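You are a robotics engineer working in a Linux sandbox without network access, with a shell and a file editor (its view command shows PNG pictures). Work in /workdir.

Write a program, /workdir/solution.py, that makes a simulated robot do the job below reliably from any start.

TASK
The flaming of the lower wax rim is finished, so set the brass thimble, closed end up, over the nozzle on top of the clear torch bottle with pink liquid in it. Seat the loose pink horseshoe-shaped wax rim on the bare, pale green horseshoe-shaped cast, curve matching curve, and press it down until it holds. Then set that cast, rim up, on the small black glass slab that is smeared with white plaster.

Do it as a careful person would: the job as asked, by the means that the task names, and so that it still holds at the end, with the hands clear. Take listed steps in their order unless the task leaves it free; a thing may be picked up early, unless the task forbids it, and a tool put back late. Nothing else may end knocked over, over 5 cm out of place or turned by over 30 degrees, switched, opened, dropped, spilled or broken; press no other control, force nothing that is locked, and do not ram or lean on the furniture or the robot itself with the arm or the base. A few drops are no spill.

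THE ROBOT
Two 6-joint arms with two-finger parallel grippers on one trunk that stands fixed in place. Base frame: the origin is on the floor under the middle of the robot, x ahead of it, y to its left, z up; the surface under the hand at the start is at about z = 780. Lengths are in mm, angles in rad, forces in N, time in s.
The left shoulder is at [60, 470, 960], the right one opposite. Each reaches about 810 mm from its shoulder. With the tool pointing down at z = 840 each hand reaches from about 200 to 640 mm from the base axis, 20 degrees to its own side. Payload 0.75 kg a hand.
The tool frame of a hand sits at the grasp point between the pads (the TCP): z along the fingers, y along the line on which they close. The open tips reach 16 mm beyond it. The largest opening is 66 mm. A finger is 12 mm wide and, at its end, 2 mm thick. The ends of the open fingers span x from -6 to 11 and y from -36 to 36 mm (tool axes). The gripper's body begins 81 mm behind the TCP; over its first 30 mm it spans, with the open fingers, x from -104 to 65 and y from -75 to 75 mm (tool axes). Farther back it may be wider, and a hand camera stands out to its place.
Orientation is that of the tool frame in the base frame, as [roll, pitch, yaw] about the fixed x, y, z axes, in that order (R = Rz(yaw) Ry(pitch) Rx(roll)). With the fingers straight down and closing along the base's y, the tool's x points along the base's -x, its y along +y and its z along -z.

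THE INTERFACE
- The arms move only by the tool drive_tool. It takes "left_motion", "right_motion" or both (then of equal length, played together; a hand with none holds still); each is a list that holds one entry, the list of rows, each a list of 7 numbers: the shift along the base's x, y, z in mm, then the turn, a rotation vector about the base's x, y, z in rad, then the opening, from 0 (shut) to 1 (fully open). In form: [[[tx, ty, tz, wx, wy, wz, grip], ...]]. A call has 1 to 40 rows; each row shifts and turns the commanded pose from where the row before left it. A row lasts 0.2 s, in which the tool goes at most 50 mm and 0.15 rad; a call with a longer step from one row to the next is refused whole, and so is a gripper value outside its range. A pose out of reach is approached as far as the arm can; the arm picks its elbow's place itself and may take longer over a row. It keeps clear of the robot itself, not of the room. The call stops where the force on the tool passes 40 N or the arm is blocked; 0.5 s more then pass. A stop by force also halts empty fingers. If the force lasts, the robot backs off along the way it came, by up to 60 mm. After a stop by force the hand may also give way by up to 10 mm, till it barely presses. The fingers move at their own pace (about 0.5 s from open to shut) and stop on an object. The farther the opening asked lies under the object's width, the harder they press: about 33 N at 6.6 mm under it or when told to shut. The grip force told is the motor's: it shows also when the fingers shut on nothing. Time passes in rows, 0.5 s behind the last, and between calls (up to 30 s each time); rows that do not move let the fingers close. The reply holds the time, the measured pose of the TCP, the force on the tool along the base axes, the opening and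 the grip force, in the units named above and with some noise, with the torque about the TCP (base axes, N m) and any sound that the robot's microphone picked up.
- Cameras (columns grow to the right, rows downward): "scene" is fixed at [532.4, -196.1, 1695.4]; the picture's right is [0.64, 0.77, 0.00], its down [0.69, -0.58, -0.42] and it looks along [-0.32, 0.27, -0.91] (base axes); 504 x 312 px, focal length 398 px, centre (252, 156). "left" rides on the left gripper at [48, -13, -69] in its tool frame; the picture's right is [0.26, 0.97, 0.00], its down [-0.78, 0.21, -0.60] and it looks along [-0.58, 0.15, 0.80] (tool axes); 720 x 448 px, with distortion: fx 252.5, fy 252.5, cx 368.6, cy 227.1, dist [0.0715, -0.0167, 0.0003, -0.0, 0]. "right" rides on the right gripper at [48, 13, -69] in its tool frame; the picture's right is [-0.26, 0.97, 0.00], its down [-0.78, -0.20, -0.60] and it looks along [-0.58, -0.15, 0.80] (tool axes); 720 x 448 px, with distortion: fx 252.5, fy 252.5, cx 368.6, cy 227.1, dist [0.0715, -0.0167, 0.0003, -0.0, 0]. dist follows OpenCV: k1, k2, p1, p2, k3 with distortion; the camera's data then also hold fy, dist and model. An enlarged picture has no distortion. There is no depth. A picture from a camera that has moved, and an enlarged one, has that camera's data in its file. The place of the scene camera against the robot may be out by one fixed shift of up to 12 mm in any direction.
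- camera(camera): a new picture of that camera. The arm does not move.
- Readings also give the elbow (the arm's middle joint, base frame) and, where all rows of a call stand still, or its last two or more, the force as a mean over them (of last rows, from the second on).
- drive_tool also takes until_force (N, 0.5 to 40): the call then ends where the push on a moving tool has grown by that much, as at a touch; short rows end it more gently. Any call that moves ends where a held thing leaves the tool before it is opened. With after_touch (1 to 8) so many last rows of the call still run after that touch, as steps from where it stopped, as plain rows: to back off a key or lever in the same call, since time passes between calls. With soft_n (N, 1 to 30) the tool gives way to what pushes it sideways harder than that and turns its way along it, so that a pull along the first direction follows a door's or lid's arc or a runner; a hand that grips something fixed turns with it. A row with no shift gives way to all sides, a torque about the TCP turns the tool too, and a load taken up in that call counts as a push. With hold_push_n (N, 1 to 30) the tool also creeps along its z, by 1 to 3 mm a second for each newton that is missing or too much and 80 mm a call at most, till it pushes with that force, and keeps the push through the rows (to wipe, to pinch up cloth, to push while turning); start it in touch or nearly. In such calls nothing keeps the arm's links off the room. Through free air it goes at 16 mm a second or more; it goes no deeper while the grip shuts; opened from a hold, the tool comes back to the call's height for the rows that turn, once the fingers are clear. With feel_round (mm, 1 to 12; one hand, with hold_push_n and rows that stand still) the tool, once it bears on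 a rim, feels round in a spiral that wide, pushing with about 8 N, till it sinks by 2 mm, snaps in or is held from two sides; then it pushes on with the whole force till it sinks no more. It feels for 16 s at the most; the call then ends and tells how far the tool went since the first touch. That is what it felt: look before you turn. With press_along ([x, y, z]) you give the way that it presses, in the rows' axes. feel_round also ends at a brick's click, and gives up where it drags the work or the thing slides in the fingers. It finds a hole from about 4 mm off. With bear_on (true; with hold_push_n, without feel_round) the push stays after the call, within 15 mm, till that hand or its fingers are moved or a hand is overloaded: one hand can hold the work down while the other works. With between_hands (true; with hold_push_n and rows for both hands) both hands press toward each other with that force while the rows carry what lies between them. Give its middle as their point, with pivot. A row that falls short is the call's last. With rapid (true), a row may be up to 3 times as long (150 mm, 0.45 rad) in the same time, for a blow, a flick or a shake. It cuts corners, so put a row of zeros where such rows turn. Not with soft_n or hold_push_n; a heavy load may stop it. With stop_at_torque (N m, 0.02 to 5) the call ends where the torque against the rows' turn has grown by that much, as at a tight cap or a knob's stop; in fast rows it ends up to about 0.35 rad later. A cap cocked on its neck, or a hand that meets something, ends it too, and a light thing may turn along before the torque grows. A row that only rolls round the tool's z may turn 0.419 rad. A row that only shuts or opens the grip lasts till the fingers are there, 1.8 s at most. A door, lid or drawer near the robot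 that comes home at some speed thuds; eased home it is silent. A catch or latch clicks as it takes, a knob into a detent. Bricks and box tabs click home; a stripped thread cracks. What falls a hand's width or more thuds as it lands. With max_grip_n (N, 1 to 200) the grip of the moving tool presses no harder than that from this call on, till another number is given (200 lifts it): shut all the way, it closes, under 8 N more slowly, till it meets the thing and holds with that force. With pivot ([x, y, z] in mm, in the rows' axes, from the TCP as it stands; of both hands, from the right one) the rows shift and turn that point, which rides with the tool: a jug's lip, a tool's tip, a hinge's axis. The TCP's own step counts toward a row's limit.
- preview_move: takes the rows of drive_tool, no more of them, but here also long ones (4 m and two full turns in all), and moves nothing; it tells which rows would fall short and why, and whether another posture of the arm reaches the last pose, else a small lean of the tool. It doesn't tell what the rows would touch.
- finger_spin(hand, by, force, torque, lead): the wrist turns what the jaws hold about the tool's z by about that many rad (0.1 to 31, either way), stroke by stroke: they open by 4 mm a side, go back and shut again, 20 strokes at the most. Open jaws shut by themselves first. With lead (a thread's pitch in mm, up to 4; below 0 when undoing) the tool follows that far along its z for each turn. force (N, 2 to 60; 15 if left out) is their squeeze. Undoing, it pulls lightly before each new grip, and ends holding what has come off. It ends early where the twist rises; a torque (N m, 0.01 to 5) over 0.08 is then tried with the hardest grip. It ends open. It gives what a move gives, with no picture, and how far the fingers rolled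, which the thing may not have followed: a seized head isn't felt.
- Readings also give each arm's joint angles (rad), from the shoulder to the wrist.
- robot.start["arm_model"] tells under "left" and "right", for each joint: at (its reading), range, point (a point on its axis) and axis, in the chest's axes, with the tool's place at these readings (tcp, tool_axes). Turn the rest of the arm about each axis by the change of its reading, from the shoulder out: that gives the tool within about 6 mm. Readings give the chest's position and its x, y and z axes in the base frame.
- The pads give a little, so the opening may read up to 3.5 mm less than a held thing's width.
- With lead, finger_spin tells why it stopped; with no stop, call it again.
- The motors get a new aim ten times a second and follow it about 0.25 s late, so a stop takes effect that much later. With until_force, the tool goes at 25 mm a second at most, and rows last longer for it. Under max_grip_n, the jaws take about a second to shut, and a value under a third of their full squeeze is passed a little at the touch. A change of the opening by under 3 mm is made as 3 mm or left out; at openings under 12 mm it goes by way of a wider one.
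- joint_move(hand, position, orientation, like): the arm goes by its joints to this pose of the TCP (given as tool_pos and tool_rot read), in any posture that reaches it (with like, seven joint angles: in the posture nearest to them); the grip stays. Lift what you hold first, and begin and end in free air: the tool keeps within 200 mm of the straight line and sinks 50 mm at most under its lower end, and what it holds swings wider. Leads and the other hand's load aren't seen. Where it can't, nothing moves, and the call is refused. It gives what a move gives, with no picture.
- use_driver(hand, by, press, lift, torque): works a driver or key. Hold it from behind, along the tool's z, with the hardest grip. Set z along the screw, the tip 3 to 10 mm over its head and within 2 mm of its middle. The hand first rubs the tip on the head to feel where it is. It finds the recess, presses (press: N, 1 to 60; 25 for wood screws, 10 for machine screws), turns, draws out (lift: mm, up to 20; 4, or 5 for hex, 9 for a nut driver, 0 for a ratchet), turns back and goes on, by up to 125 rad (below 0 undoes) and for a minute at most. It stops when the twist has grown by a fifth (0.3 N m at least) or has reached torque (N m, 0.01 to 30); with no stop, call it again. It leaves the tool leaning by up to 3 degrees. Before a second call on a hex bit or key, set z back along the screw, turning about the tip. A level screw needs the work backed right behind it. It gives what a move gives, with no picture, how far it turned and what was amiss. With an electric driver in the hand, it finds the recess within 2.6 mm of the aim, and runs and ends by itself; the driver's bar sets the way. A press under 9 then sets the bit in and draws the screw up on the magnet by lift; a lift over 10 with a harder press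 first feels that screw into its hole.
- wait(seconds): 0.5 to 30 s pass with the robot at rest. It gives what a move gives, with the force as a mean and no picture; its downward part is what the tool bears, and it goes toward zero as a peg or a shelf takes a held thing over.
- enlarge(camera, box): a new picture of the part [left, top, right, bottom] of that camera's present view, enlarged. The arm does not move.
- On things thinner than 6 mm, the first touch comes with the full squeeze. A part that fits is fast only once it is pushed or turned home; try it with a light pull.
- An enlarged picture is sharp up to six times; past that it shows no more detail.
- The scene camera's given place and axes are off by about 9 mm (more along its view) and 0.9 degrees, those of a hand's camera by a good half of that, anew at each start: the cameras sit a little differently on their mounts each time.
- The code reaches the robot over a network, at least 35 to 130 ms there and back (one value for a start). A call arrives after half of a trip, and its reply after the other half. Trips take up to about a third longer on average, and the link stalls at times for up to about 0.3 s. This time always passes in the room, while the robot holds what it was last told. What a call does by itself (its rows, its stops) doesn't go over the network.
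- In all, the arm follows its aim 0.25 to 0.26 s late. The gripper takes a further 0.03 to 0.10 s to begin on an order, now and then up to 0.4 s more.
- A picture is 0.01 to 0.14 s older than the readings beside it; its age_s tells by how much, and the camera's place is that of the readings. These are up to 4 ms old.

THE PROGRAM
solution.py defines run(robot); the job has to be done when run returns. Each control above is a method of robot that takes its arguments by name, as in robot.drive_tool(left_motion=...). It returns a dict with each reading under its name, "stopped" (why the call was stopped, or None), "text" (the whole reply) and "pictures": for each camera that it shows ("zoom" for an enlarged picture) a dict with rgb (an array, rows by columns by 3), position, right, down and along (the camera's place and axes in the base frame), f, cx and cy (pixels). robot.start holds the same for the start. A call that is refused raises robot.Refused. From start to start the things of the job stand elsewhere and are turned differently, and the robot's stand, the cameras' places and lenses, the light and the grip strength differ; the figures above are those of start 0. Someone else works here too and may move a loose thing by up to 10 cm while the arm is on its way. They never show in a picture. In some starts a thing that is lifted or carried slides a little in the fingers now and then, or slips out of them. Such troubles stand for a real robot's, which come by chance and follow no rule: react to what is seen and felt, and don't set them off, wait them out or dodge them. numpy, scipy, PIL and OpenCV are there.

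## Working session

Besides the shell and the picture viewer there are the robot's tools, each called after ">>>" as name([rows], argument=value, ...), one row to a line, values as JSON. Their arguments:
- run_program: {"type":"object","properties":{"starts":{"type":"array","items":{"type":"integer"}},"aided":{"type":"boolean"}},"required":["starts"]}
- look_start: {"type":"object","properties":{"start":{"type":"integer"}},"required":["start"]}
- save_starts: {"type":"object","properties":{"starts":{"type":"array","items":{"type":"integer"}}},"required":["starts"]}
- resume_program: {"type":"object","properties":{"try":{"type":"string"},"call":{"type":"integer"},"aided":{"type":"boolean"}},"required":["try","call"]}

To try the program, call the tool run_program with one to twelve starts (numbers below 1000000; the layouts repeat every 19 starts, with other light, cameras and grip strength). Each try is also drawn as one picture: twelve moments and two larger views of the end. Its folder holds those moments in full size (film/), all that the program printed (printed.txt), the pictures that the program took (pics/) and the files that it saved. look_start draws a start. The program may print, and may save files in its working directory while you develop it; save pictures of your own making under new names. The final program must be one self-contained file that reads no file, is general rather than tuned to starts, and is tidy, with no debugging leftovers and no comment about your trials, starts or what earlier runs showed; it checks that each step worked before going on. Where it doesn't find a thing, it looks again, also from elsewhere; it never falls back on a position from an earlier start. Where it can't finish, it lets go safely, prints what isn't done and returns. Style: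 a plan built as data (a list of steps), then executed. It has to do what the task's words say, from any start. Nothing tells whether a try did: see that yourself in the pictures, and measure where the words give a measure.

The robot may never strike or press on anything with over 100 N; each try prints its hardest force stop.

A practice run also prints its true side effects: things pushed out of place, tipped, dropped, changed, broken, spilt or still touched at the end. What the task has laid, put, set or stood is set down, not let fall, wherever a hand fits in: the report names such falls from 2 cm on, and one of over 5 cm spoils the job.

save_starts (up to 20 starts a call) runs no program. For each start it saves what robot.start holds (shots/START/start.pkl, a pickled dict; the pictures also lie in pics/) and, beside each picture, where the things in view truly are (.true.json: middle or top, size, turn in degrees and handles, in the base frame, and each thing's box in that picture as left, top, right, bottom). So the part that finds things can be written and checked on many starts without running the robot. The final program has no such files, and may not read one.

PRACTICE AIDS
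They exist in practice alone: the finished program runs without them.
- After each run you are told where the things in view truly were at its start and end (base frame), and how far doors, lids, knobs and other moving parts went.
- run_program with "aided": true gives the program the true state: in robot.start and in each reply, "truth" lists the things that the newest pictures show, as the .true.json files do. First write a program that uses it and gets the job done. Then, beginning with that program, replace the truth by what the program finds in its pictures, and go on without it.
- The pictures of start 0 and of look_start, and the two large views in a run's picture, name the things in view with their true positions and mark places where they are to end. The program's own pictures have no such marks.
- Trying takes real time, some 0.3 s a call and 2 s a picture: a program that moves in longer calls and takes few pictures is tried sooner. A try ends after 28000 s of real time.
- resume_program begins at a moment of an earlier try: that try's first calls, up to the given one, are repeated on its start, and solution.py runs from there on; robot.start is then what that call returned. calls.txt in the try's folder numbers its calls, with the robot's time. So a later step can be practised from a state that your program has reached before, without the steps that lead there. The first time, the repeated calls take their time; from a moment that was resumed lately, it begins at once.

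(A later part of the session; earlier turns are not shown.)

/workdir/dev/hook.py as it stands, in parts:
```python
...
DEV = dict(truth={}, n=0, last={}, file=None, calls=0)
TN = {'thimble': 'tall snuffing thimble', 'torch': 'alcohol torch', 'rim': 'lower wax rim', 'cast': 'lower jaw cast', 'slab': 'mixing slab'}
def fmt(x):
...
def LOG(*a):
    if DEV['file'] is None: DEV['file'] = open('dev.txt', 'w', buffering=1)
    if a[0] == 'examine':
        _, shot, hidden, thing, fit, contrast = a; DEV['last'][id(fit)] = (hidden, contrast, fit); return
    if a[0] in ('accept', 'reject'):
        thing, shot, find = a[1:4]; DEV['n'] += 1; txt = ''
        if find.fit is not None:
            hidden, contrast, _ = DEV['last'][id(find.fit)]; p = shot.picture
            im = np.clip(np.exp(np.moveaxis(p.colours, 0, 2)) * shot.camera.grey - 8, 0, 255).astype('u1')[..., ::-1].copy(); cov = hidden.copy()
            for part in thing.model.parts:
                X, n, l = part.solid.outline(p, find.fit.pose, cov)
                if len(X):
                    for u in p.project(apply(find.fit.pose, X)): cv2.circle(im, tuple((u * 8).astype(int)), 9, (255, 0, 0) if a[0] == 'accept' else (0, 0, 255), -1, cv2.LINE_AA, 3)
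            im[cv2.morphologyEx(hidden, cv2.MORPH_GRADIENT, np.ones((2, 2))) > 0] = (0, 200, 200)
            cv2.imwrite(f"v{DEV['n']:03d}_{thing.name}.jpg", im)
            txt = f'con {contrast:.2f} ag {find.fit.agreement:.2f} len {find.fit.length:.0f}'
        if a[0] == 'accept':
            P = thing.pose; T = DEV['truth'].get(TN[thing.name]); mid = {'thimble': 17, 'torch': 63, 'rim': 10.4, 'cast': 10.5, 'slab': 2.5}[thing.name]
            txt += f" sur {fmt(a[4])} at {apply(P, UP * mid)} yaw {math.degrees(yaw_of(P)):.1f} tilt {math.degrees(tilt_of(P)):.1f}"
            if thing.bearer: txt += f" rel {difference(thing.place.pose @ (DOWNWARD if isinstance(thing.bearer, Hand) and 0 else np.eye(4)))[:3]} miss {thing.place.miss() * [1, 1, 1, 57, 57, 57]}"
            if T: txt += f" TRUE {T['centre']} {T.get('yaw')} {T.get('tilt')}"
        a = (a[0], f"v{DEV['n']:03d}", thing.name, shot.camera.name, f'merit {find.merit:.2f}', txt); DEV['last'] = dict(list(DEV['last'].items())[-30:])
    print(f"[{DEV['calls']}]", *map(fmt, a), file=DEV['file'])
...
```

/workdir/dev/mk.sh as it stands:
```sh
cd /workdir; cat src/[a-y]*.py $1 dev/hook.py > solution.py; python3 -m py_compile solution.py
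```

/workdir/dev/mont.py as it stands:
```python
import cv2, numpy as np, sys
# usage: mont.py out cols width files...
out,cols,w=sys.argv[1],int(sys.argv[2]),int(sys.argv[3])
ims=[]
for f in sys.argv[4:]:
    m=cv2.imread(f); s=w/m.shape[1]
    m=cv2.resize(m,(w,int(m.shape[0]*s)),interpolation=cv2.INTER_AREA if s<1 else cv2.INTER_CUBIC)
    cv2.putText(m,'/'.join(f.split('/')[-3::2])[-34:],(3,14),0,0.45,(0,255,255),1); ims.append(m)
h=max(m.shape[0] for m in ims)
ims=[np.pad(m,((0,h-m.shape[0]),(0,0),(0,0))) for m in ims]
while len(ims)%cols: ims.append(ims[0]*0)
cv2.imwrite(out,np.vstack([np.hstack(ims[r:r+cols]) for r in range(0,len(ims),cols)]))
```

```bash
cd /workdir; sed -i "s/'slab': 'mixing slab'}/'slab': 'mixing slab', 'cast with the rim': 'lower jaw cast'}/; s/'cast': 10.5, 'slab': 2.5}/'cast': 10.5, 'slab': 2.5, 'cast with the rim': 10.5}/" dev/hook.py; grep -n "cast with" dev/hook.py | cut -c1-200; bash dev/mk.sh; cat dev/show.sh; cat dev/t0.py; cat dev/lib.py; ls shots | head -50; ls runs
```

```text
6:TN = {'thimble': 'tall snuffing thimble', 'torch': 'alcohol torch', 'rim': 'lower wax rim', 'cast': 'lower jaw cast', 'slab': 'mixing slab', 'cast with the rim': 'lower jaw cast'}
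27:            P = thing.pose; T = DEV['truth'].get(TN[thing.name]); mid = {'thimble': 17, 'torch': 63, 'rim': 10.4, 'cast': 10.5, 'slab': 2.5, 'cast with the rim': 10.5}[thing.name]
grep -v "^\[0\]" /workdir/runs/$1/dev.txt | grep -v "follow\|\] grip" | sed 's/ con [0-9.]* ag [0-9.]*//; s/  */ /g' | cut -c1-${2:-200}
from lib import *
import lib
def LOG(*a):
    if a[0] in('grasp','view','route','fingers'): print('   ',*[round(float(x),2) if isinstance(x,(float,np.floating)) else x for x in a])
lib.LOG=LOG
class Fake:
    def __init__(s,start): s.start=start
for i in map(int,sys.argv[1:]):
    t0=time.time(); w=Worker(Fake(pickle.load(open(f'/workdir/shots/{i}/start.pkl','rb'))),MODELS)
    print(i,[n for n,t in w.things.items() if not t.place],round(time.time()-t0,1))
    for st in PLAN:
        try: t0=time.time(); w.best_grasp(st); print('      ',round(time.time()-t0,1))
        except Exception as e: print('   ',repr(e))
import glob,pickle,sys,time,json
exec(''.join(open(f).read() for f in sorted(glob.glob('/workdir/src/[a-y]*.py'))))
np.set_printoptions(precision=2,suppress=True,linewidth=220)
def load(run):
    L=pickle.load(open((glob.glob(f'/workdir/runs/{run}/log.pkl') or glob.glob(f'/workdir/runs/{run}*/log.pkl'))[0],'rb'))
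    for e in L:
        for p in e['rep']['pictures'].values():
            if p['rgb'].ndim<3: p['rgb']=cv2.imdecode(p['rgb'],1)
    return L
def rpose(s,h): return frame(s[h+'_tool_pos'],Rotation.from_euler('xyz',s[h+'_tool_rot']).as_matrix())
def sheet(ims,cols,size,out='/workdir/dev/m.png'):
    o=[]
    for m in ims:
        m=np.clip(m,0,255).astype('u1'); m=m if m.ndim==3 else np.dstack([m]*3)
        s=min(size[0]/m.shape[1],size[1]/m.shape[0]); m=cv2.resize(m,(int(m.shape[1]*s),int(m.shape[0]*s)),interpolation=cv2.INTER_AREA)
        o.append(np.pad(m[...,::-1],((0,size[1]-m.shape[0]),(0,size[0]-m.shape[1]),(0,0))))
    while len(o)%cols: o.append(o[0]*0)
    cv2.imwrite(out,np.vstack([np.hstack(o[r:r+cols]) for r in range(0,len(o),cols)]))
STARTS=[1,3,4,7,8,12,14,16]
0
1
10
11
12
13
14
15
16
17
18
2
3
4
5
6
7
8
9
002_start7
003_start0
004_start0
005_start10
006_start10
007_start0
008_start1
008_start12
008_start14
008_start16
008_start3
008_start4
008_start7
008_start8
009_start0
010_start0
010_start5
010_start9
011_start0
011_start2
011_start6
012_start0
013_start0
013_start2
014_start2
014_start5
```

>>> run_program(starts=[0,3], aided=true)

```text
start 0: the program ran to its end; ended at 204 s after 152 calls; force stops 0; side effects: lower rim is still touched; picture: runs/015_start0/film.png
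truly, at the start (base frame, mm): tall snuffing thimble middle [325.0, -228.0, 797.0], turned -35.0 degrees; torch head middle [473.0, -75.0, 916.0], turned 21.0 degrees; lower jaw cast middle [295.0, 145.0, 791.0], turned -15.0 degrees; mixing slab middle [476.0, 79.0, 782.0], turned 144.0 degrees; lower wax rim middle [344.0, 20.0, 790.0], turned -90.0 degrees; alcohol torch middle [473.0, -75.0, 843.0], turned 21.0 degrees; plaster lump middle [434.0, 79.0, 789.0], turned 147.0 degrees; hot rim plate middle [570.0, -134.0, 789.0], turned -87.0 degrees
truly, at the end (base frame, mm): tall snuffing thimble middle [471.0, -76.0, 926.0], turned -88.0 degrees; torch head middle [473.0, -75.0, 916.0], turned 21.0 degrees; lower jaw cast middle [590.0, 134.0, 825.0], turned 50.0 degrees; mixing slab middle [476.0, 79.0, 782.0], turned 144.0 degrees; lower wax rim middle [594.0, 130.0, 839.0], turned 50.0 degrees; wax stick middle [679.0, 243.0, 785.0], turned -117.0 degrees; wax stick middle [694.0, 239.0, 786.0], turned -120.0 degrees; wax scoop middle [732.0, 184.0, 783.0], turned 37.0 degrees; plaster lump middle [434.0, 79.0, 789.0], turned 147.0 degrees; red pen middle [746.0, 184.0, 784.0], turned 37.0 degrees; tooth box lid middle [757.0, 79.0, 793.0], turned to -0.0 degrees (shut 0.0, open 170.0); tooth box lid middle [765.0, 108.0, 793.0], turned to -0.0 degrees (shut 0.0, open 170.0); tooth box lid middle [770.0, 110.0, 809.0], turned to -0.0 degrees (shut 0.0, open 170.0); tooth box lid middle [774.0, 109.0, 825.0], turned to -0.0 degrees (shut 0.0, open 170.0); wax spatula middle [684.0, 280.0, 790.0], turned -130.0 degrees; tooth box middle [757.0, 79.0, 785.0], turned -164.0 degrees
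truly, parts that move: curing box door turns from 0 (shut) to 115 (open) degrees: 0 at the start, 0 to 0 on the way, 0 at the end; start button slides from 0 (shut) to 3 (open) mm: -0 at the start, -0 to -0 on the way, -0 at the end; tooth box lid turns from 0 (shut) to 170 (open) degrees: -0 at the start, -0 to -0 on the way, -0 at the end; tooth box lid turns from 0 (shut) to 170 (open) degrees: -0 at the start, -0 to -0 on the way, -0 at the end; tooth box lid turns from 0 (shut) to 170 (open) degrees: -0 at the start, -0 to -0 on the way, -0 at the end; tooth box lid turns from 0 (shut) to 170 (open) degrees: -0 at the start, -0 to -0 on the way, -0 at the end; pliers handle turns from 0 (shut) to -22 (open) degrees: 0 at the start, 0 to 0 on the way, 0 at the end; tooth box lid turns from 0 (shut) to 170 (open) degrees: -0 at the start, -0 to -0 on the way, -0 at the end
the slab is not where it was
the slab is not where it was
the slab is not where it was
the slab is not where it was
the slab is not where it was
the slab is not where it was
the slab is not where it was
the slab is not where it was
Not done: set the cast on the slab

start 3: the program ran to its end; ended at 262 s after 261 calls; force stops 0; side effects: none; picture: runs/015_start3/film.png
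truly, at the start (base frame, mm): tall snuffing thimble middle [314.0, -157.0, 797.0], turned -54.0 degrees; torch head middle [441.0, -11.0, 916.0], turned 86.0 degrees; lower jaw cast middle [347.0, 173.0, 791.0], turned -15.0 degrees; mixing slab middle [490.0, 117.0, 782.0], turned -38.0 degrees; lower wax rim middle [344.0, 20.0, 790.0], turned -90.0 degrees; alcohol torch middle [441.0, -11.0, 843.0], turned 86.0 degrees; plaster lump middle [532.0, 115.0, 789.0], turned -35.0 degrees; hot rim plate middle [570.0, -134.0, 789.0], turned -87.0 degrees
truly, at the end (base frame, mm): tall snuffing thimble middle [440.0, -12.0, 926.0], turned 76.0 degrees; torch head middle [441.0, -11.0, 916.0], turned 86.0 degrees; lower jaw cast middle [347.0, 173.0, 791.0], turned -15.0 degrees; mixing slab middle [490.0, 117.0, 782.0], turned -38.0 degrees; sponge middle [555.0, -350.0, 796.0]; alcohol torch middle [441.0, -11.0, 843.0], turned 86.0 degrees; lower wax rim middle [344.0, 20.0, 790.0], turned -90.0 degrees; hot rim plate middle [570.0, -134.0, 789.0], turned -87.0 degrees; kitchen scale tare button middle [554.0, -580.0, 799.0], slid to -0.0 (shut 0.0, open 2.0); plaster lump middle [532.0, 115.0, 789.0], turned -35.0 degrees
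truly, parts that move: curing box door turns from 0 (shut) to 115 (open) degrees: 0 at the start, 0 to 0 on the way, 0 at the end; middle drawer slides from 0 (shut) to 320 (open) mm: 0 at the start, 0 to 0 on the way, 0 at the end; start button slides from 0 (shut) to 3 (open) mm: -0 at the start, -0 to -0 on the way, -0 at the end; dial turns from 0 (shut) to 355 (open) degrees: 0 at the start, 0 to 0 on the way, 0 at the end; tooth box lid turns from 0 (shut) to 170 (open) degrees: -0 at the start, -0 to -0 on the way, -0 at the end; tooth box lid turns from 0 (shut) to 170 (open) degrees: -0 at the start, -0 to -0 on the way, -0 at the end; tooth box lid turns from 0 (shut) to 170 (open) degrees: -0 at the start, -0 to -0 on the way, -0 at the end; pliers handle turns from 0 (shut) to -22 (open) degrees: 0 at the start, 0 to 0 on the way, 0 at the end
the thimble is not where it was
the thimble is not where it was
the thimble is nowhere to be seen
the thimble is nowhere to be seen
the thimble is nowhere to be seen
the thimble is nowhere to be seen
the thimble is nowhere to be seen
the thimble is nowhere to be seen
Not done: set the thimble over the torch's nozzle
```

```bash
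cd /workdir; bash dev/show.sh 015_start0 220 | head -120
```

```text
[1] accept v001 thimble left merit 1.00 len 245 sur 0.56 at [ 341.1 -233.3 797. ] yaw -3.2 tilt 0.0 TRUE [325.0, -228.0, 797.0] -35.0 0
[1] accept v002 thimble right merit 0.93 len 195 sur 2.10 at [ 327. -231.4 797. ] yaw -5.7 tilt 0.0 TRUE [325.0, -228.0, 797.0] -35.0 0
[1] accept v003 thimble scene merit 0.95 len 182 sur 1.61 at [ 325.9 -229.2 797. ] yaw -5.9 tilt 0.1 TRUE [325.0, -228.0, 797.0] -35.0 0
[1] candidate torch scene 0.33 0.88 [472.7 -72.9]
[2] accept v004 torch scene merit 0.96 len 762 sur 1.10 at [477.2 -72.6 843. ] yaw 0.5 tilt 0.1 TRUE [473.0, -75.0, 843.0] 21.0 0
[2] reject v005 torch left merit 0.13 len 523
[2] accept v006 torch right merit 0.69 len 897 sur 3.01 at [474.5 -76.3 843. ] yaw 1.3 tilt 0.1 TRUE [473.0, -75.0, 843.0] 21.0 0
[2] candidate rim right 0.44 0.86 [346.7 16.3]
[3] accept v007 rim right merit 1.00 len 415 sur 0.84 at [346.5 17.8 790.4] yaw -89.2 tilt 0.0 TRUE [344.0, 20.0, 790.0] -90.0 0
[3] accept v008 rim left merit 0.76 len 541 sur 1.03 at [344.1 18.7 790.4] yaw -89.0 tilt 0.0 TRUE [344.0, 20.0, 790.0] -90.0 0
[3] accept v009 rim scene merit 0.74 len 520 sur 1.66 at [344.9 19.1 790.4] yaw -88.9 tilt 0.0 TRUE [344.0, 20.0, 790.0] -90.0 0
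[3] candidate cast left 0.45 0.87 [292.7 141.5]
[4] accept v010 cast left merit 0.99 len 313 sur 0.65 at [290.9 141.6 790.5] yaw -13.2 tilt 0.0 TRUE [295.0, 145.0, 791.0] -15.0 0
[4] reject v011 cast right merit 0.82 len 614
[4] accept v012 cast scene merit 0.70 len 508 sur 2.33 at [291.4 141.2 790.4] yaw -13.2 tilt 0.0 TRUE [295.0, 145.0, 791.0] -15.0 0
[4] candidate slab left 0.54 0.95 [474.9 81.4]
[5] accept v013 slab left merit 0.97 len 719 sur 2.19 at [475.4 80.8 782.5] yaw 145.2 tilt 0.1 TRUE [476.0, 79.0, 782.0] 144.0 0
[5] reject v014 slab right merit 0.58 len 26
[5] accept v015 slab scene merit 0.94 len 766 sur 1.85 at [475.6 80.8 782.4] yaw 145.1 tilt 0.1 TRUE [476.0, 79.0, 782.0] 144.0 0
[5] 0 [-28 -14] 2.33 3.80
[5] 15 [-22 -14] 2.81 3.61
[5] 30 [-16 -14] 3.57 2.29
[5] 45 [-14 -14] 2.98 3.75
[5] 60 [-12 -14] 5.49 3.58
[5] 75 [-14 -14] 6.28 5.25
[5] 90 [-20 -10] 5.33 6.42
[5] 105 [-18 -6] 3.17 2.94
[5] 120 [-16 -4] 0.57 0.00
[5] 135 [-16 0] 1.35 0.00
[5] 150 [-18 0] 2.05 1.74
[5] 165 [-20 -2] 4.06 4.04
[5] 180 [-24 -4] 6.58 7.94
[5] 195 [-28 0] 6.17 7.24
[5] 210 [-30 2] 4.73 4.95
[5] 225 [-32 0] 2.35 1.47
[5] 240 [-32 -2] 3.05 2.56
[5] 255 [-32 -8] 2.18 1.14
[5] 270 [-28 -12] 3.58 3.47
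[5] 285 [-26 -14] 7.03 7.02
[5] 300 [-22 -10] 11.27 11.03
[5] 315 [-26 -12] 8.84 10.73
[5] 330 [-30 -14] 6.32 6.57
[5] 345 [-32 -14] 3.28 4.19
[5] grasp 0.51 right [ -2.7 16.6 -54.5]
[5] view thimble [0. 0. 0.] 195.22 223.87
[5] route left 0 8.16 31.52 100.00
[6] route right 0 24.65 100.00 49.65
[8] accept v016 thimble right merit 1.00 len 186 sur 2.43 at [ 333.7 -227. 797. ] yaw -4.3 tilt 0.1 TRUE [325.0, -228.0, 797.0] -35.0 0
[10] accept v017 thimble right merit 1.00 len 190 sur 1.14 at [ 332.9 -227.3 797. ] yaw -3.9 tilt 0.1 TRUE [325.0, -228.0, 797.0] -35.0 0
[10] align [-1.4 -1. -1.2 0.2 -0.2 -0.2]
[12] accept v018 thimble right merit 0.99 len 191 sur 0.72 at [ 332.7 -227.3 797. ] yaw -3.7 tilt 0.1 TRUE [325.0, -228.0, 797.0] -35.0 0
[12] align [-1.1 -0.9 -0.1 -0.1 -0.4 0.2]
[14] width 28.80 16.20
[16] accept v019 thimble right merit 1.00 len 116 sur 0.23 at [ 332.7 -226.7 822.3] yaw -3.4 tilt 1.1 rel [ 4.4 -0.1 27. ] miss [ 0. 0.2 -0.2 0.9 0. 0.1] TRUE [325.0, -227.0, 823.0] -34.0 0
[16] view torch [0. 0. 0.] 936.50 1004.37
[16] route right 957.34 2.00 17.43 22.03
[18] accept v020 thimble right merit 0.81 len 108 sur 2.80 at [477.8 -65.7 968.9] yaw -58.2 tilt 3.1 rel [ 4.7 0.2 27.2] miss [-0.2 -0.1 -0.5 -2.3 -0.1 -0.2] TRUE [470.0, -66.0, 970.0] -85.0 1
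[18] accept v021 torch right merit 0.91 len 871 sur 3.07 at [476.2 -72. 842.9] yaw -2.7 tilt 0.2 TRUE [473.0, -75.0, 843.0] 21.0 0
[20] accept v022 thimble right merit 0.97 len 115 sur 1.38 at [476. -71.4 960.5] yaw -62.3 tilt 1.3 rel [ 4.2 0.2 27.5] miss [-0.3 0.5 -0.7 -0.8 0.4 -0.3] TRUE [471.0, -75.0, 961.0] -88.0 3
[20] accept v023 torch right merit 0.89 len 699 sur 0.56 at [476.3 -71.9 842.9] yaw -2.5 tilt 0.2 TRUE [473.0, -75.0, 843.0] 21.0 0
[20] align [-1.2 -0.7 -4.1 0.4 0.9 -0. ]
[22] accept v024 thimble right merit 0.97 len 115 sur 1.26 at [477.3 -72.5 966.6] yaw -62.7 tilt 1.5 rel [ 4. 0.2 27.6] miss [-0.4 0.7 -0.7 -0.2 0.7 -0.5] TRUE [472.0, -76.0, 968.0] -88.0 2
[22] accept v025 torch right merit 0.91 len 748 sur 1.02 at [476.3 -72. 842.9] yaw -2.5 tilt 0.2 TRUE [473.0, -75.0, 843.0] 21.0 0
[22] align [ 1.1 0.5 1.9 -0. 1.2 -0.2]
[24] accept v026 thimble right merit 0.94 len 117 sur 1.15 at [475.7 -73.3 945.3] yaw -62.3 tilt 1.0 rel [ 3.9 0.2 27.6] miss [-0.4 0.7 -0.7 0.3 0.8 -0.4] TRUE [471.0, -76.0, 946.0] -88.0 1
[24] accept v027 torch right merit 0.88 len 644 sur 1.39 at [476.1 -72.1 842.9] yaw -2.3 tilt 0.2 TRUE [473.0, -75.0, 843.0] 21.0 0
[24] align [-0.8 -0.3 0.2 0. 0.8 -0.1]
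[25] touch 0.00 [-1.3 -0. -0.4] [3.1, 3.1, 9.1]
[26] touch 3.00 [-1. 0.3 -0.4] [-16.6, -15.8, -1.4]
[27] accept v028 thimble right merit 0.93 len 118 sur 0.82 at [475.2 -72.6 925. ] yaw -62.5 tilt 0.6 rel [ 3.9 0.2 27.6] miss [-0.4 0.8 -0.7 0.5 0.9 -0.4] TRUE [471.0, -76.0, 926.0] -88.0 1
[27] accept v029 torch right merit 0.87 len 630 sur 0.86 at [476.1 -72.2 842.9] yaw -2.4 tilt 0.2 TRUE [473.0, -75.0, 843.0] 21.0 0
[27] rel [-0.5 -0.7 -0.3 0.3 0.3 -0.1]
[30] accept v030 torch right merit 0.88 len 631 sur 1.05 at [476.1 -72.2 842.9] yaw -2.1 tilt 0.2 TRUE [473.0, -75.0, 843.0] 21.0 0
[30] accept v031 thimble right merit 0.88 len 189 sur 0.46 at [475. -72.7 925. ] yaw -60.6 tilt 0.8 rel [ -0.9 -0. 128.1] miss [ 0.1 -0. -0.1 0.2 0. 1.6] TRUE [471.0, -76.0, 926.0] -88.0 0
[30] rel [ -0.9 -0. 128.1 0.6 0. -58.2]
[30] grasp 0.25 left [ 8.5 0.1 -56.4]
[30] view rim [0. 0. 0.] 495.58 543.11
[30] route right 0 9.35 33.36 100.00
[31] route left 0 33.87 100.00 58.87
[33] accept v032 rim left merit 1.00 len 404 sur 1.72 at [346. 23.2 790.5] yaw -89.3 tilt 0.1 TRUE [344.0, 20.0, 790.0] -90.0 0
[35] accept v033 rim left merit 1.00 len 410 sur 0.91 at [346.2 23.2 790.5] yaw -89.3 tilt 0.1 TRUE [344.0, 20.0, 790.0] -90.0 0
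[35] align [-1.5 -2.6 -1.1 0.1 -0.1 -0.1]
[37] accept v034 rim left merit 0.99 len 424 sur 0.68 at [346.2 23.2 790.5] yaw -89.3 tilt 0.1 TRUE [344.0, 20.0, 790.0] -90.0 0
[37] align [-0.9 -1.5 -0.3 -0. -0.1 0.2]
[39] width 46.60 9.70
[41] accept v035 rim left merit 1.00 len 277 sur 0.33 at [345.7 25. 808.5] yaw -88.7 tilt 0.6 rel [ 2.3 -0.1 26.7] miss [ 0.1 0.5 -0.8 0.8 -0. 0.2] TRUE [343.0, 22.0, 809.0] -90.0 1
[41] view cast [60. 0. 0.] 366.67 367.67
[41] route left 849.87 1.17 10.65 19.30
[43] accept v036 rim left merit 1.00 len 280 sur 0.56 at [353.1 143.2 839.5] yaw -14.0 tilt 0.6 rel [ 2.2 -0.1 26.7] miss [ 0.1 0.5 -0.8 0.9 -0. 0.2] TRUE [353.0, 138.0, 840.0] -15.0 0
[43] accept v037 cast left merit 1.00 len 322 sur 1.63 at [295.2 146.1 790.5] yaw -14.0 tilt 0.0 TRUE [295.0, 145.0, 791.0] -15.0 0
[45] accept v038 rim left merit 1.00 len 281 sur 1.12 at [294.7 144.1 827.3] yaw -13.8 tilt 0.2 rel [ 2.4 0.1 26.6] miss [-0.1 0.3 -0.7 0.6 0.2 0.3] TRUE [294.0, 141.0, 828.0] -15.0 1
[45] accept v039 cast left merit 1.00 len 158 sur 0.56 at [295.5 146. 790.5] yaw -14.0 tilt 0.1 TRUE [295.0, 145.0, 791.0] -15.0 0
[45] align [ 0.9 0.4 1.8 -0.2 -0.2 0.2]
[47] accept v040 rim left merit 1.00 len 286 sur 0.67 at [294. 144.5 815.6] yaw -13.9 tilt 0.4 rel [ 2.5 0.1 26.5] miss [-0.1 0.2 -0.6 0.5 0.2 0.4] TRUE [293.0, 141.0, 816.0] -15.0 1
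[47] accept v041 cast left merit 0.99 len 162 sur 0.80 at [295.5 146. 790.5] yaw -14.0 tilt 0.1 TRUE [295.0, 145.0, 791.0] -15.0 0
[47] align [ 1.4 -0.7 2.1 -0.3 -0.3 0.2]
[48] TEXT ['heard: snap']
[48] touch 0.00 [ 0.1 -0. 0.7] [-7.5, 13.4, 5.5]
[49] touch 3.00 [-0.1 -2.2 -1.5] [3.5, -5.2, 10.3]
[50] touch 6.00 [-0.1 -2.4 -1.8] [0.9, -5.5, 13.6]
[51] accept v042 rim left merit 1.00 len 258 sur 26.54 at [294.9 142.8 803.5] yaw -13.6 tilt 0.0 rel [-0. 0.1 24.9] miss [-0. 2.3 1.9 0.5 0.3 0.4] TRUE [294.0, 140.0, 804.0] -15.0 0
[51] accept v043 cast left merit 0.99 len 159 sur 1.01 at [295.6 146. 790.5] yaw -14.0 tilt 0.1 TRUE [295.0, 145.0, 791.0] -15.0 0
[51] rel [-0.1 -0.2 0.3 -0.1 -0.1 0.4]
[52] press 5 [0. 0. 0.] [3.9, -5.9, 12.0] 45.40 8.90
[54] accept v044 rim left merit 1.00 len 259 sur 0.48 at [294.8 142.9 803.6] yaw -13.7 tilt 0.1 rel [-0.1 0.2 24.8] miss [-0. 2.3 2. 0.4 0.3 0.4] TRUE [294.0, 140.0, 804.0] -15.0 0
[54] accept v045 cast left merit 1.00 len 158 sur 0.77 at [295.7 146. 790.4] yaw -14.0 tilt 0.1 TRUE [295.0, 145.0, 791.0] -15.0 0
[54] rel [-0.1 -0.2 0.3 -0.1 0. 0.3]
[56] accept v046 rim left merit 1.00 len 61 sur 0.54 at [294.9 142.5 816.5] yaw -13.6 tilt 0.3 rel [-0. 0.2 24.8] miss [-0.1 2.3 2. 0.3 0.3 0.3] TRUE [294.0, 139.0, 817.0] -15.0 0
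[56] accept v047 cast left merit 0.65 len 265 sur 0.52 at [295.9 145.5 803.1] yaw -14.1 tilt 0.4 rel [ 0.3 3.2 -13.5] miss [-0. -0. -0.2 0. 0.1 -0.1] TRUE [295.0, 144.0, 804.0] -15.0 0
[57] touch 0.00 [-0.2 0.2 1. ] [1.2, -2.8, 5.0]
[58] touch 3.00 [-0.1 0.2 0.1] [0.7, -4.1, 9.5]
[61] accept v048 cast left merit 1.00 len 240 sur 0.16 at [296. 146.9 790.5] yaw -14.1 tilt 0.0 TRUE [295.0, 145.0, 791.0] -15.0 0
[61] accept v049 rim left merit 0.99 len 403 sur 0.31 at [294.8 144. 803.6] yaw -14.2 tilt 1.2 rel [-0.3 -3.3 13.2] miss [-0. -0. -0.1 -0.8 -1. -0.7] TRUE [294.0, 140.0, 804.0] -15.0 0
[61] rel [-0.3 -3.3 13.2 -0.9 -0.8 -0.2]
[61] grasp 0.22 left [ -4.1 -16.3 -54.5]
[61] view cast with the rim [0. 0. 0.] 777.06 815.21
[61] route left 0 17.15 43.02 52.72
[64] accept v050 cast with the rim left merit 0.83 len 651 sur 1.06 at [295. 145. 790.6] yaw -14.2 tilt 0.0 TRUE [295.0, 145.0, 791.0] -15.0 0
[66] accept v051 cast with the rim left merit 0.83 len 622 sur 0.87 at [295.1 145. 790.6] yaw -14.3 tilt 0.1 TRUE [295.0, 145.0, 791.0] -15.0 0
[66] align [-2.4 1. -1.2 -0.1 0.3 0.2]
```

```bash
cd /workdir; bash dev/show.sh 015_start3 220 | head -70
```

```text
[1] accept v001 thimble right merit 1.00 len 176 sur 1.19 at [ 311.3 -161.2 797. ] yaw -2.1 tilt 0.0 TRUE [314.0, -157.0, 797.0] -54.0 0
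[1] reject v002 thimble left merit 0.00 len 0
[1] accept v003 thimble scene merit 0.87 len 192 sur 1.87 at [ 310.5 -160. 797. ] yaw -2.0 tilt 0.0 TRUE [314.0, -157.0, 797.0] -54.0 0
[1] candidate torch scene 0.37 0.92 [434.6 -13.1]
[2] accept v004 torch scene merit 0.98 len 741 sur 1.42 at [433.5 -14.4 843. ] yaw -0.2 tilt 0.1 TRUE [441.0, -11.0, 843.0] 86.0 0
[2] accept v005 torch left merit 0.94 len 460 sur 2.29 at [434.5 -12.5 843. ] yaw 0.0 tilt 0.1 TRUE [441.0, -11.0, 843.0] 86.0 0
[2] accept v006 torch right merit 0.94 len 319 sur 1.86 at [435.5 -13.2 843. ] yaw -0.8 tilt 0.1 TRUE [441.0, -11.0, 843.0] 86.0 0
[2] candidate rim right 0.47 0.88 [338.8 16.3]
[3] accept v007 rim right merit 1.00 len 423 sur 0.62 at [340.5 16. 790.4] yaw -89.5 tilt 0.0 TRUE [344.0, 20.0, 790.0] -90.0 0
[3] accept v008 rim left merit 0.79 len 538 sur 3.11 at [342.7 18.9 790.4] yaw -90.2 tilt 0.1 TRUE [344.0, 20.0, 790.0] -90.0 0
[3] accept v009 rim scene merit 0.72 len 522 sur 2.72 at [343. 18.1 790.5] yaw -90.4 tilt 0.1 TRUE [344.0, 20.0, 790.0] -90.0 0
[3] candidate cast left 0.44 0.85 [348.4 170.9]
[4] accept v010 cast left merit 0.99 len 320 sur 0.80 at [346.7 170.3 790.5] yaw -16.0 tilt 0.0 TRUE [347.0, 173.0, 791.0] -15.0 0
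[4] accept v011 cast right merit 0.80 len 665 sur 2.67 at [348.1 169.2 790.6] yaw -15.6 tilt 0.1 TRUE [347.0, 173.0, 791.0] -15.0 0
[4] accept v012 cast scene merit 0.69 len 476 sur 2.29 at [347.7 169.2 790.7] yaw -15.4 tilt 0.1 TRUE [347.0, 173.0, 791.0] -15.0 0
[4] candidate slab left 0.57 0.97 [491.2 114. ]
[5] accept v013 slab left merit 0.98 len 578 sur 1.17 at [491.6 114. 782.5] yaw -38.5 tilt 0.0 TRUE [490.0, 117.0, 782.0] -38.0 0
[5] accept v014 slab right merit 0.97 len 259 sur 1.10 at [491.6 114.3 782.5] yaw -38.5 tilt 0.1 TRUE [490.0, 117.0, 782.0] -38.0 0
[5] accept v015 slab scene merit 0.97 len 767 sur 2.49 at [491.5 113.9 782.6] yaw -38.5 tilt 0.1 TRUE [490.0, 117.0, 782.0] -38.0 0
[5] 0 [-28 -14] 2.33 3.80
[5] 15 [-22 -14] 2.81 3.61
[5] 30 [-16 -14] 3.57 2.29
[5] 45 [-14 -14] 2.98 3.75
[5] 60 [-12 -14] 5.49 3.58
[5] 75 [-14 -14] 6.28 5.25
[5] 90 [-20 -10] 5.33 6.42
[5] 105 [-18 -6] 3.17 2.94
[5] 120 [-16 -4] 0.57 0.00
[5] 135 [-16 0] 1.35 0.00
[5] 150 [-18 0] 2.05 1.74
[5] 165 [-20 -2] 4.06 4.04
[5] 180 [-24 -4] 6.58 7.94
[5] 195 [-28 0] 6.17 7.24
[5] 210 [-30 2] 4.73 4.95
[5] 225 [-32 0] 2.35 1.47
[5] 240 [-32 -2] 3.05 2.56
[5] 255 [-32 -8] 2.18 1.14
[5] 270 [-28 -12] 3.58 3.47
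[5] 285 [-26 -14] 7.03 7.02
[5] 300 [-22 -10] 11.27 11.03
[5] 315 [-26 -12] 8.84 10.73
[5] 330 [-30 -14] 6.32 6.57
[5] 345 [-32 -14] 3.28 4.19
[5] grasp 0.65 right [ 12.2 -21.6 -51.3]
[5] view thimble [0. 0. 0.] 189.43 210.89
[5] route left 0 63.58 86.49 100.00
[6] route right 0 24.28 100.00 49.28
[8] reject v016 thimble right merit 0.10 len 180
[8] TROUBLE the thimble is not where it was
[11] candidate thimble right 0.55 0.96 [ 320.8 -250.4]
[12] accept v017 thimble right merit 1.00 len 154 sur 0.31 at [ 320.6 -249. 797. ] yaw 3.4 tilt 0.0 TRUE [322.0, -250.0, 797.0] -55.0 0
[12] reject v018 thimble left merit 0.00 len 0
[12] accept v019 thimble scene merit 0.73 len 194 sur 2.60 at [ 321.2 -253.3 797. ] yaw 3.7 tilt 0.0 TRUE [322.0, -250.0, 797.0] -55.0 0
[12] grasp 0.67 right [ 1.6 -24.7 -51.3]
[12] view thimble [0. 0. 0.] 189.41 212.81
[12] route right 0 24.28 55.18 49.28
[14] accept v020 thimble right merit 1.00 len 183 sur 1.03 at [ 319.6 -251.9 796.9] yaw 3.5 tilt 0.0 TRUE [322.0, -250.0, 797.0] -55.0 0
[16] accept v021 thimble right merit 1.00 len 182 sur 1.31 at [ 319.2 -251.8 796.9] yaw 4.2 tilt 0.0 TRUE [322.0, -250.0, 797.0] -55.0 0
[16] align [ 2.3 -0.9 3. -0.1 -0.3 -1. ]
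[18] accept v022 thimble right merit 1.00 len 158 sur 1.31 at [ 318.4 -252.1 796.9] yaw 4.7 tilt 0.0 TRUE [322.0, -250.0, 797.0] -55.0 0
[18] align [ 1.8 0.1 1.9 -0.2 -0.2 -1.1]
[20] width 28.70 14.00
[22] accept v023 thimble right merit 1.00 len 94 sur 0.30 at [ 318. -252.2 820.9] yaw 3.8 tilt 0.9 rel [10.4 -0.1 27.2] miss [-0.1 -0. 0.1 1. -0. -0.1] TRUE [322.0, -250.0, 821.0] -55.0 0
[22] view torch [0. 0. 0.] 711.26 822.79
[22] route right 982.92 1.67 12.73 18.15
[24] accept v024 thimble right merit 0.86 len 112 sur 1.70 at [441.5 -14.4 969.1] yaw 134.4 tilt 1.1 rel [10.1 0. 27.4] miss [ 0. -0.4 0.1 -0.4 -0.2 -0.2] TRUE [445.0, -12.0, 969.0] 76.0 1
[24] accept v025 torch right merit 0.91 len 655 sur 1.86 at [439.8 -14.6 842.8] yaw -0.4 tilt 0.1 TRUE [441.0, -11.0, 843.0] 86.0 0
[26] accept v026 thimble right merit 0.81 len 115 sur 0.76 at [438.3 -15.5 964.1] yaw 134.5 tilt 0.4 rel [10. -0. 27.5] miss [-0. -0.5 0. -0.9 -0.1 -0.2] TRUE [439.0, -12.0, 964.0] 76.0 1
[26] accept v027 torch right merit 0.90 len 660 sur 2.17 at [439.3 -14.9 842.8] yaw -0.1 tilt 0.1 TRUE [441.0, -11.0, 843.0] 86.0 0
[26] align [-0.5 -0.3 0.3 -0.2 0.6 -0.3]
```

```bash
cd /workdir; bash dev/show.sh 015_start0 200 | sed -n 121,165p; echo ......; bash dev/show.sh 015_start3 200 | sed -n 71,110p; ls runs/015_start0 | head -100 | tr '\n' ' '
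```

```text
[68] accept v052 cast with the rim left merit 0.82 len 561 sur 0.76 at [295.1 144.9 790.6] yaw -14.3 tilt 0.1 TRUE [295.0, 145.0, 791.0] -15.0 0
[68] align [-1.4 2.8 -0.9 -0.3 -0.2 -0.3]
[70] accept v053 cast with the rim left merit 0.81 len 564 sur 1.36 at [294.9 145.1 790.6] yaw -14.3 tilt 0.1 TRUE [295.0, 145.0, 791.0] -15.0 0
[70] align [-0.8 0.8 -1. 0. -0.2 0. ]
[72] width 49.90 9.20
[74] accept v054 cast with the rim left merit 0.81 len 528 sur 0.37 at [295.4 143.9 815.5] yaw -14.4 tilt 0.6 rel [10.6 0.4 36.3] miss [ 0.2 -0.5 0.2 -0.1 0. 0. ] TRUE [295.0, 144.0, 816.0] -15.0 0
[74] view slab [-21.2 -21.2 0. ] 325.10 333.38
[74] route left 867.83 2.00 6.80 9.22
[76] accept v055 cast with the rim left merit 0.81 len 532 sur 1.44 at [484.7 55.6 822.9] yaw 68.4 tilt 0.8 rel [10.7 0.4 36.4] miss [ 0.2 -0.4 0.1 0.2 0. -0.1] TRUE [481.0, 51.0, 822.0] 68.0 0
[76] accept v056 slab left merit 0.95 len 310 sur 1.59 at [477.3 83.2 782.4] yaw 144.3 tilt 0.2 TRUE [476.0, 79.0, 782.0] 144.0 0
[78] accept v057 cast with the rim left merit 0.81 len 525 sur 1.23 at [504.4 80.2 815.6] yaw 69.4 tilt 0.8 rel [10.8 0.4 36.4] miss [ 0.2 -0.4 0. 0.4 0.1 -0.1] TRUE [502.0, 76.0, 815.0] 69.0 0
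[78] accept v058 slab left merit 0.95 len 174 sur 1.31 at [477.5 83.1 782.4] yaw 144.4 tilt 0.2 TRUE [476.0, 79.0, 782.0] 144.0 0
[78] align [-2.5 -0.2 -1. 0.2 -0.7 -0.1]
[80] accept v059 cast with the rim left merit 0.81 len 528 sur 0.83 at [505.8 80.7 815.9] yaw 69.3 tilt 0.7 rel [10.9 0.3 36.4] miss [ 0.1 -0.3 0. 0.5 0.1 -0.1] TRUE [503.0, 76.0, 816.0] 69.0 0
[80] accept v060 slab left merit 0.95 len 162 sur 0.89 at [477.5 83.1 782.4] yaw 144.4 tilt 0.2 TRUE [476.0, 79.0, 782.0] 144.0 0
[80] align [-1.5 -0.7 -1. 0.1 -0.6 -0.2]
[82] accept v061 cast with the rim left merit 0.80 len 529 sur 0.94 at [506.7 77.6 810.2] yaw 69.3 tilt 0.4 rel [10.9 0.3 36.5] miss [ 0.1 -0.3 -0. 0.6 0.1 -0.2] TRUE [504.0, 73.0, 810.0] 69.0 1
[82] accept v062 slab left merit 0.93 len 168 sur 0.71 at [477.5 83.1 782.4] yaw 144.5 tilt 0.2 TRUE [476.0, 79.0, 782.0] 144.0 0
[82] align [ 1.3 1.6 2.6 -0.2 0.1 -0.1]
[84] accept v063 cast with the rim left merit 0.79 len 538 sur 1.14 at [506.5 78.9 807.5] yaw 69.5 tilt 0.4 rel [10.9 0.3 36.5] miss [ 0.1 -0.3 -0. 0.8 0.1 -0.2] TRUE [503.0, 74.0, 807.0] 69.0 0
[84] accept v064 slab left merit 0.97 len 178 sur 1.03 at [477.6 83.2 782.4] yaw 144.5 tilt 0.2 TRUE [476.0, 79.0, 782.0] 144.0 0
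[84] align [-0.2 0.5 0.2 -0.2 -0.1 0. ]
[85] touch 0.00 [ 1.3 -0.2 0.2] [6.2, -7.8, 8.0]
[86] touch 3.00 [ 1.6 -0.3 -0.3] [3.4, -5.2, 8.2]
[87] accept v065 cast with the rim left merit 0.83 len 477 sur 4.80 at [508.7 79.1 795.2] yaw 69.9 tilt 0.3 rel [11.1 0.3 36.3] miss [ 0.1 -0.1 0.1 1. 0.2 -0.2] TRUE [504.0, 75.0, 796.0] 69.0 0
[87] reject v066 slab left merit 0.62 len 337
[87] TROUBLE the slab is not where it was
[90] candidate slab left 0.20 0.78 [615.6 195.4]
[91] accept v067 slab left merit 0.90 len 206 sur 0.50 at [619. 196.1 782.5] yaw 106.9 tilt 0.0 TRUE [476.0, 79.0, 782.0] 144.0 0
[91] reject v068 slab right merit 0.26 len 527
[91] reject v069 slab scene merit 0.37 len 764
[91] view slab [-42.4 -42.4 0. ] 557.94 558.94
[91] route left 0 2.30 -14.29 13.23
[93] accept v070 cast with the rim left merit 0.81 len 524 sur 6.61 at [592. 137.8 827.5] yaw 47.6 tilt 1.8 rel [12.4 0.2 34.8] miss [-0.1 1.9 1.1 1.2 0.5 0.2] TRUE [590.0, 133.0, 828.0] 47.0 1
[93] reject v071 slab left merit 0.64 len 515
[93] TROUBLE the slab is not where it was
[96] candidate slab scene 0.44 0.92 [476.6 84. ]
[97] accept v072 slab scene merit 0.97 len 797 sur 1.55 at [477.9 82.8 782.5] yaw 144.4 tilt 0.0 TRUE [476.0, 79.0, 782.0] 144.0 0
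[97] reject v073 slab left merit 0.52 len 24
[97] accept v074 slab right merit 0.83 len 201 sur 1.03 at [477.8 82.5 782.5] yaw 144.4 tilt 0.0 TRUE [476.0, 79.0, 782.0] 144.0 0
[97] view slab [-21.2 -21.2 0. ] 300.27 333.76
[97] route left 878.93 2.00 17.88 8.71
[99] accept v075 cast with the rim left merit 0.81 len 517 sur 1.40 at [484.9 56.5 832. ] yaw 68.6 tilt 0.6 rel [12.5 0.1 34.6] miss [-0.2 1.9 1.2 1. 0.6 -0. ] TRUE [481.0, 52.0, 832.0] 68.0 1
[99] accept v076 slab left merit 0.93 len 286 sur 1.30 at [477.8 82.6 782.5] yaw 144.6 tilt 0.1 TRUE [476.0, 79.0, 782.0] 144.0 0
[101] accept v077 cast with the rim left merit 0.79 len 522 sur 0.55 at [506.1 79.2 817.7] yaw 69.8 tilt 0.3 rel [12.5 0.1 34.6] miss [-0.2 2. 1.3 1. 0.6 -0.1] TRUE [503.0, 75.0, 817.0] 70.0 1
......
[28] accept v028 thimble right merit 0.86 len 116 sur 0.84 at [438.4 -14.7 946.1] yaw 134.7 tilt 0.7 rel [ 9.9 -0.1 27.5] miss [-0.1 -0.6 -0. -1.4 0. -0.2] TRUE [440.0, -12.0, 946.0] 76.0 1
[28] accept v029 torch right merit 0.96 len 546 sur 0.45 at [439.2 -15. 842.8] yaw -0.1 tilt 0.1 TRUE [441.0, -11.0, 843.0] 86.0 0
[28] align [-0.1 -0.5 0.8 -0.2 0.6 -0.1]
[29] touch 0.00 [0.2 0.6 1.1] [2.8, 4.1, 7.7]
[30] touch 3.00 [1.2 1.8 0.9] [9.3, 11.8, 12.4]
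[31] accept v030 thimble right merit 0.93 len 117 sur 1.73 at [440.4 -12.9 926.2] yaw 134.8 tilt 1.1 rel [ 9.7 -0.1 27.6] miss [-0.1 -0.8 -0. -1.7 0.1 -0.2] TRUE [441.0, -10.0, 926.0] 76.0 1
[31] accept v031 torch right merit 0.95 len 495 sur 3.55 at [439.4 -14.5 842.8] yaw 0.0 tilt 0.1 TRUE [442.0, -10.0, 843.0] 86.0 1
[31] rel [-0.3 -1.5 -0. -1.2 0.1 -0.2]
[34] accept v032 torch right merit 0.97 len 534 sur 1.24 at [439.2 -14.6 842.8] yaw 0.1 tilt 0.1 TRUE [441.0, -11.0, 843.0] 86.0 0
[34] reject v033 thimble right merit 0.54 len 185
[34] TROUBLE the thimble is not where it was
[37] candidate thimble scene 0.09 0.54 [544.9 246.8]
[38] reject v034 thimble scene merit 0.08 len 167
[38] candidate thimble right 0.06 0.40 [538.3 167.7]
[38] candidate thimble scene 0.05 0.39 [544. 323.5]
[38] route right 0 25.59 49.54 100.00
[39] route left 0 75.00 100.00 100.00
[42] candidate thimble left 0.32 0.74 [ 661.3 -191.3]
[43] reject v035 thimble left merit 0.55 len 75
[43] candidate thimble left 0.10 0.52 [ 531.8 -329.1]
[44] reject v036 thimble left merit 0.45 len 79
[44] candidate thimble scene 0.08 0.51 [544.9 246.8]
[44] route left 0 75.00 100.00 100.00
[45] route right 0 75.00 100.00 100.00
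[48] candidate thimble scene 0.07 0.50 [544.9 249.8]
[48] candidate thimble scene 0.06 0.41 [544. 323.5]
[48] candidate thimble right 0.05 0.39 [ 553.1 -218.7]
[48] route right 0 75.00 100.00 100.00
[49] route left 0 75.00 100.00 100.00
[52] candidate thimble scene 0.11 0.56 [544.4 252.9]
[53] reject v037 thimble scene merit 0.13 len 168
[53] candidate thimble left 0.11 0.52 [ 566.5 -319.5]
[54] reject v038 thimble left merit 0.20 len 185
[54] candidate thimble scene 0.07 0.45 [544. 321.]
[54] route left 0 75.00 100.00 100.00
[55] route right 0 75.00 100.00 100.00
[58] candidate thimble right 0.11 0.48 [502.3 288.1]
[59] reject v039 thimble right merit 0.32 len 159
[59] candidate thimble scene 0.09 0.54 [544.9 249.8]
[60] reject v040 thimble scene merit 0.09 len 168
calls.txt dev.txt film film.png log.pkl pics printed.txt solution.py v001_thimble.jpg v002_thimble.jpg v003_thimble.jpg v004_torch.jpg v005_torch.jpg v006_torch.jpg v007_rim.jpg v008_rim.jpg v009_rim.jpg v010_cast.jpg v011_cast.jpg v012_cast.jpg v013_slab.jpg v014_slab.jpg v015_slab.jpg v016_thimble.jpg v017_thimble.jpg v018_thimble.jpg v019_thimble.jpg v020_thimble.jpg v021_torch.jpg v022_thimble.jpg v023_torch.jpg v024_thimble.jpg v025_torch.jpg v026_thimble.jpg v027_torch.jpg v028_thimble.jpg v029_torch.jpg v030_torch.jpg v031_thimble.jpg v032_rim.jpg v033_rim.jpg v034_rim.jpg v035_rim.jpg v036_rim.jpg v037_cast.jpg v038_rim.jpg v039_cast.jpg v040_rim.jpg v041_cast.jpg v042_rim.jpg v043_cast.jpg v044_rim.jpg v045_cast.jpg v046_rim.jpg v047_cast.jpg v048_cast.jpg v049_rim.jpg v050_cast with the rim.jpg v051_cast with the rim.jpg v052_cast with the rim.jpg v053_cast with the rim.jpg v054_cast with the rim.jpg v055_cast with the rim.jpg v056_slab.jpg v057_cast with the rim.jpg v058_slab.jpg v059_cast with the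 rim.jpg v060_slab.jpg v061_cast with the rim.jpg v062_slab.jpg v063_cast with the rim.jpg v064_slab.jpg v065_cast with the rim.jpg v066_slab.jpg v067_slab.jpg v068_slab.jpg v069_slab.jpg v070_cast with the rim.jpg v071_slab.jpg v072_slab.jpg v073_slab.jpg v074_slab.jpg v075_cast with the rim.jpg v076_slab.jpg v077_cast with the rim.jpg v078_slab.jpg v079_cast with the rim.jpg v080_slab.jpg v081_cast with the rim.jpg v082_slab.jpg v083_slab.jpg v084_slab.jpg v085_slab.jpg v086_cast with the rim.jpg v087_slab.jpg v088_slab.jpg v089_slab.jpg v090_slab.jpg v091_cast with the rim.jpg v092_slab.jpg 
```

```bash
cd /workdir/runs; python3 ../dev/mont.py ../dev/m.png 3 600 015_start0/v064_slab.jpg 015_start0/v066_slab.jpg 015_start0/v067_slab.jpg "015_start0/v065_cast with the rim.jpg" 015_start0/v047_cast.jpg 015_start0/v046_rim.jpg 015_start3/v033_thimble.jpg 015_start3/v032_torch.jpg 015_start0/v031_thimble.jpg
```

```text
(no output)
```

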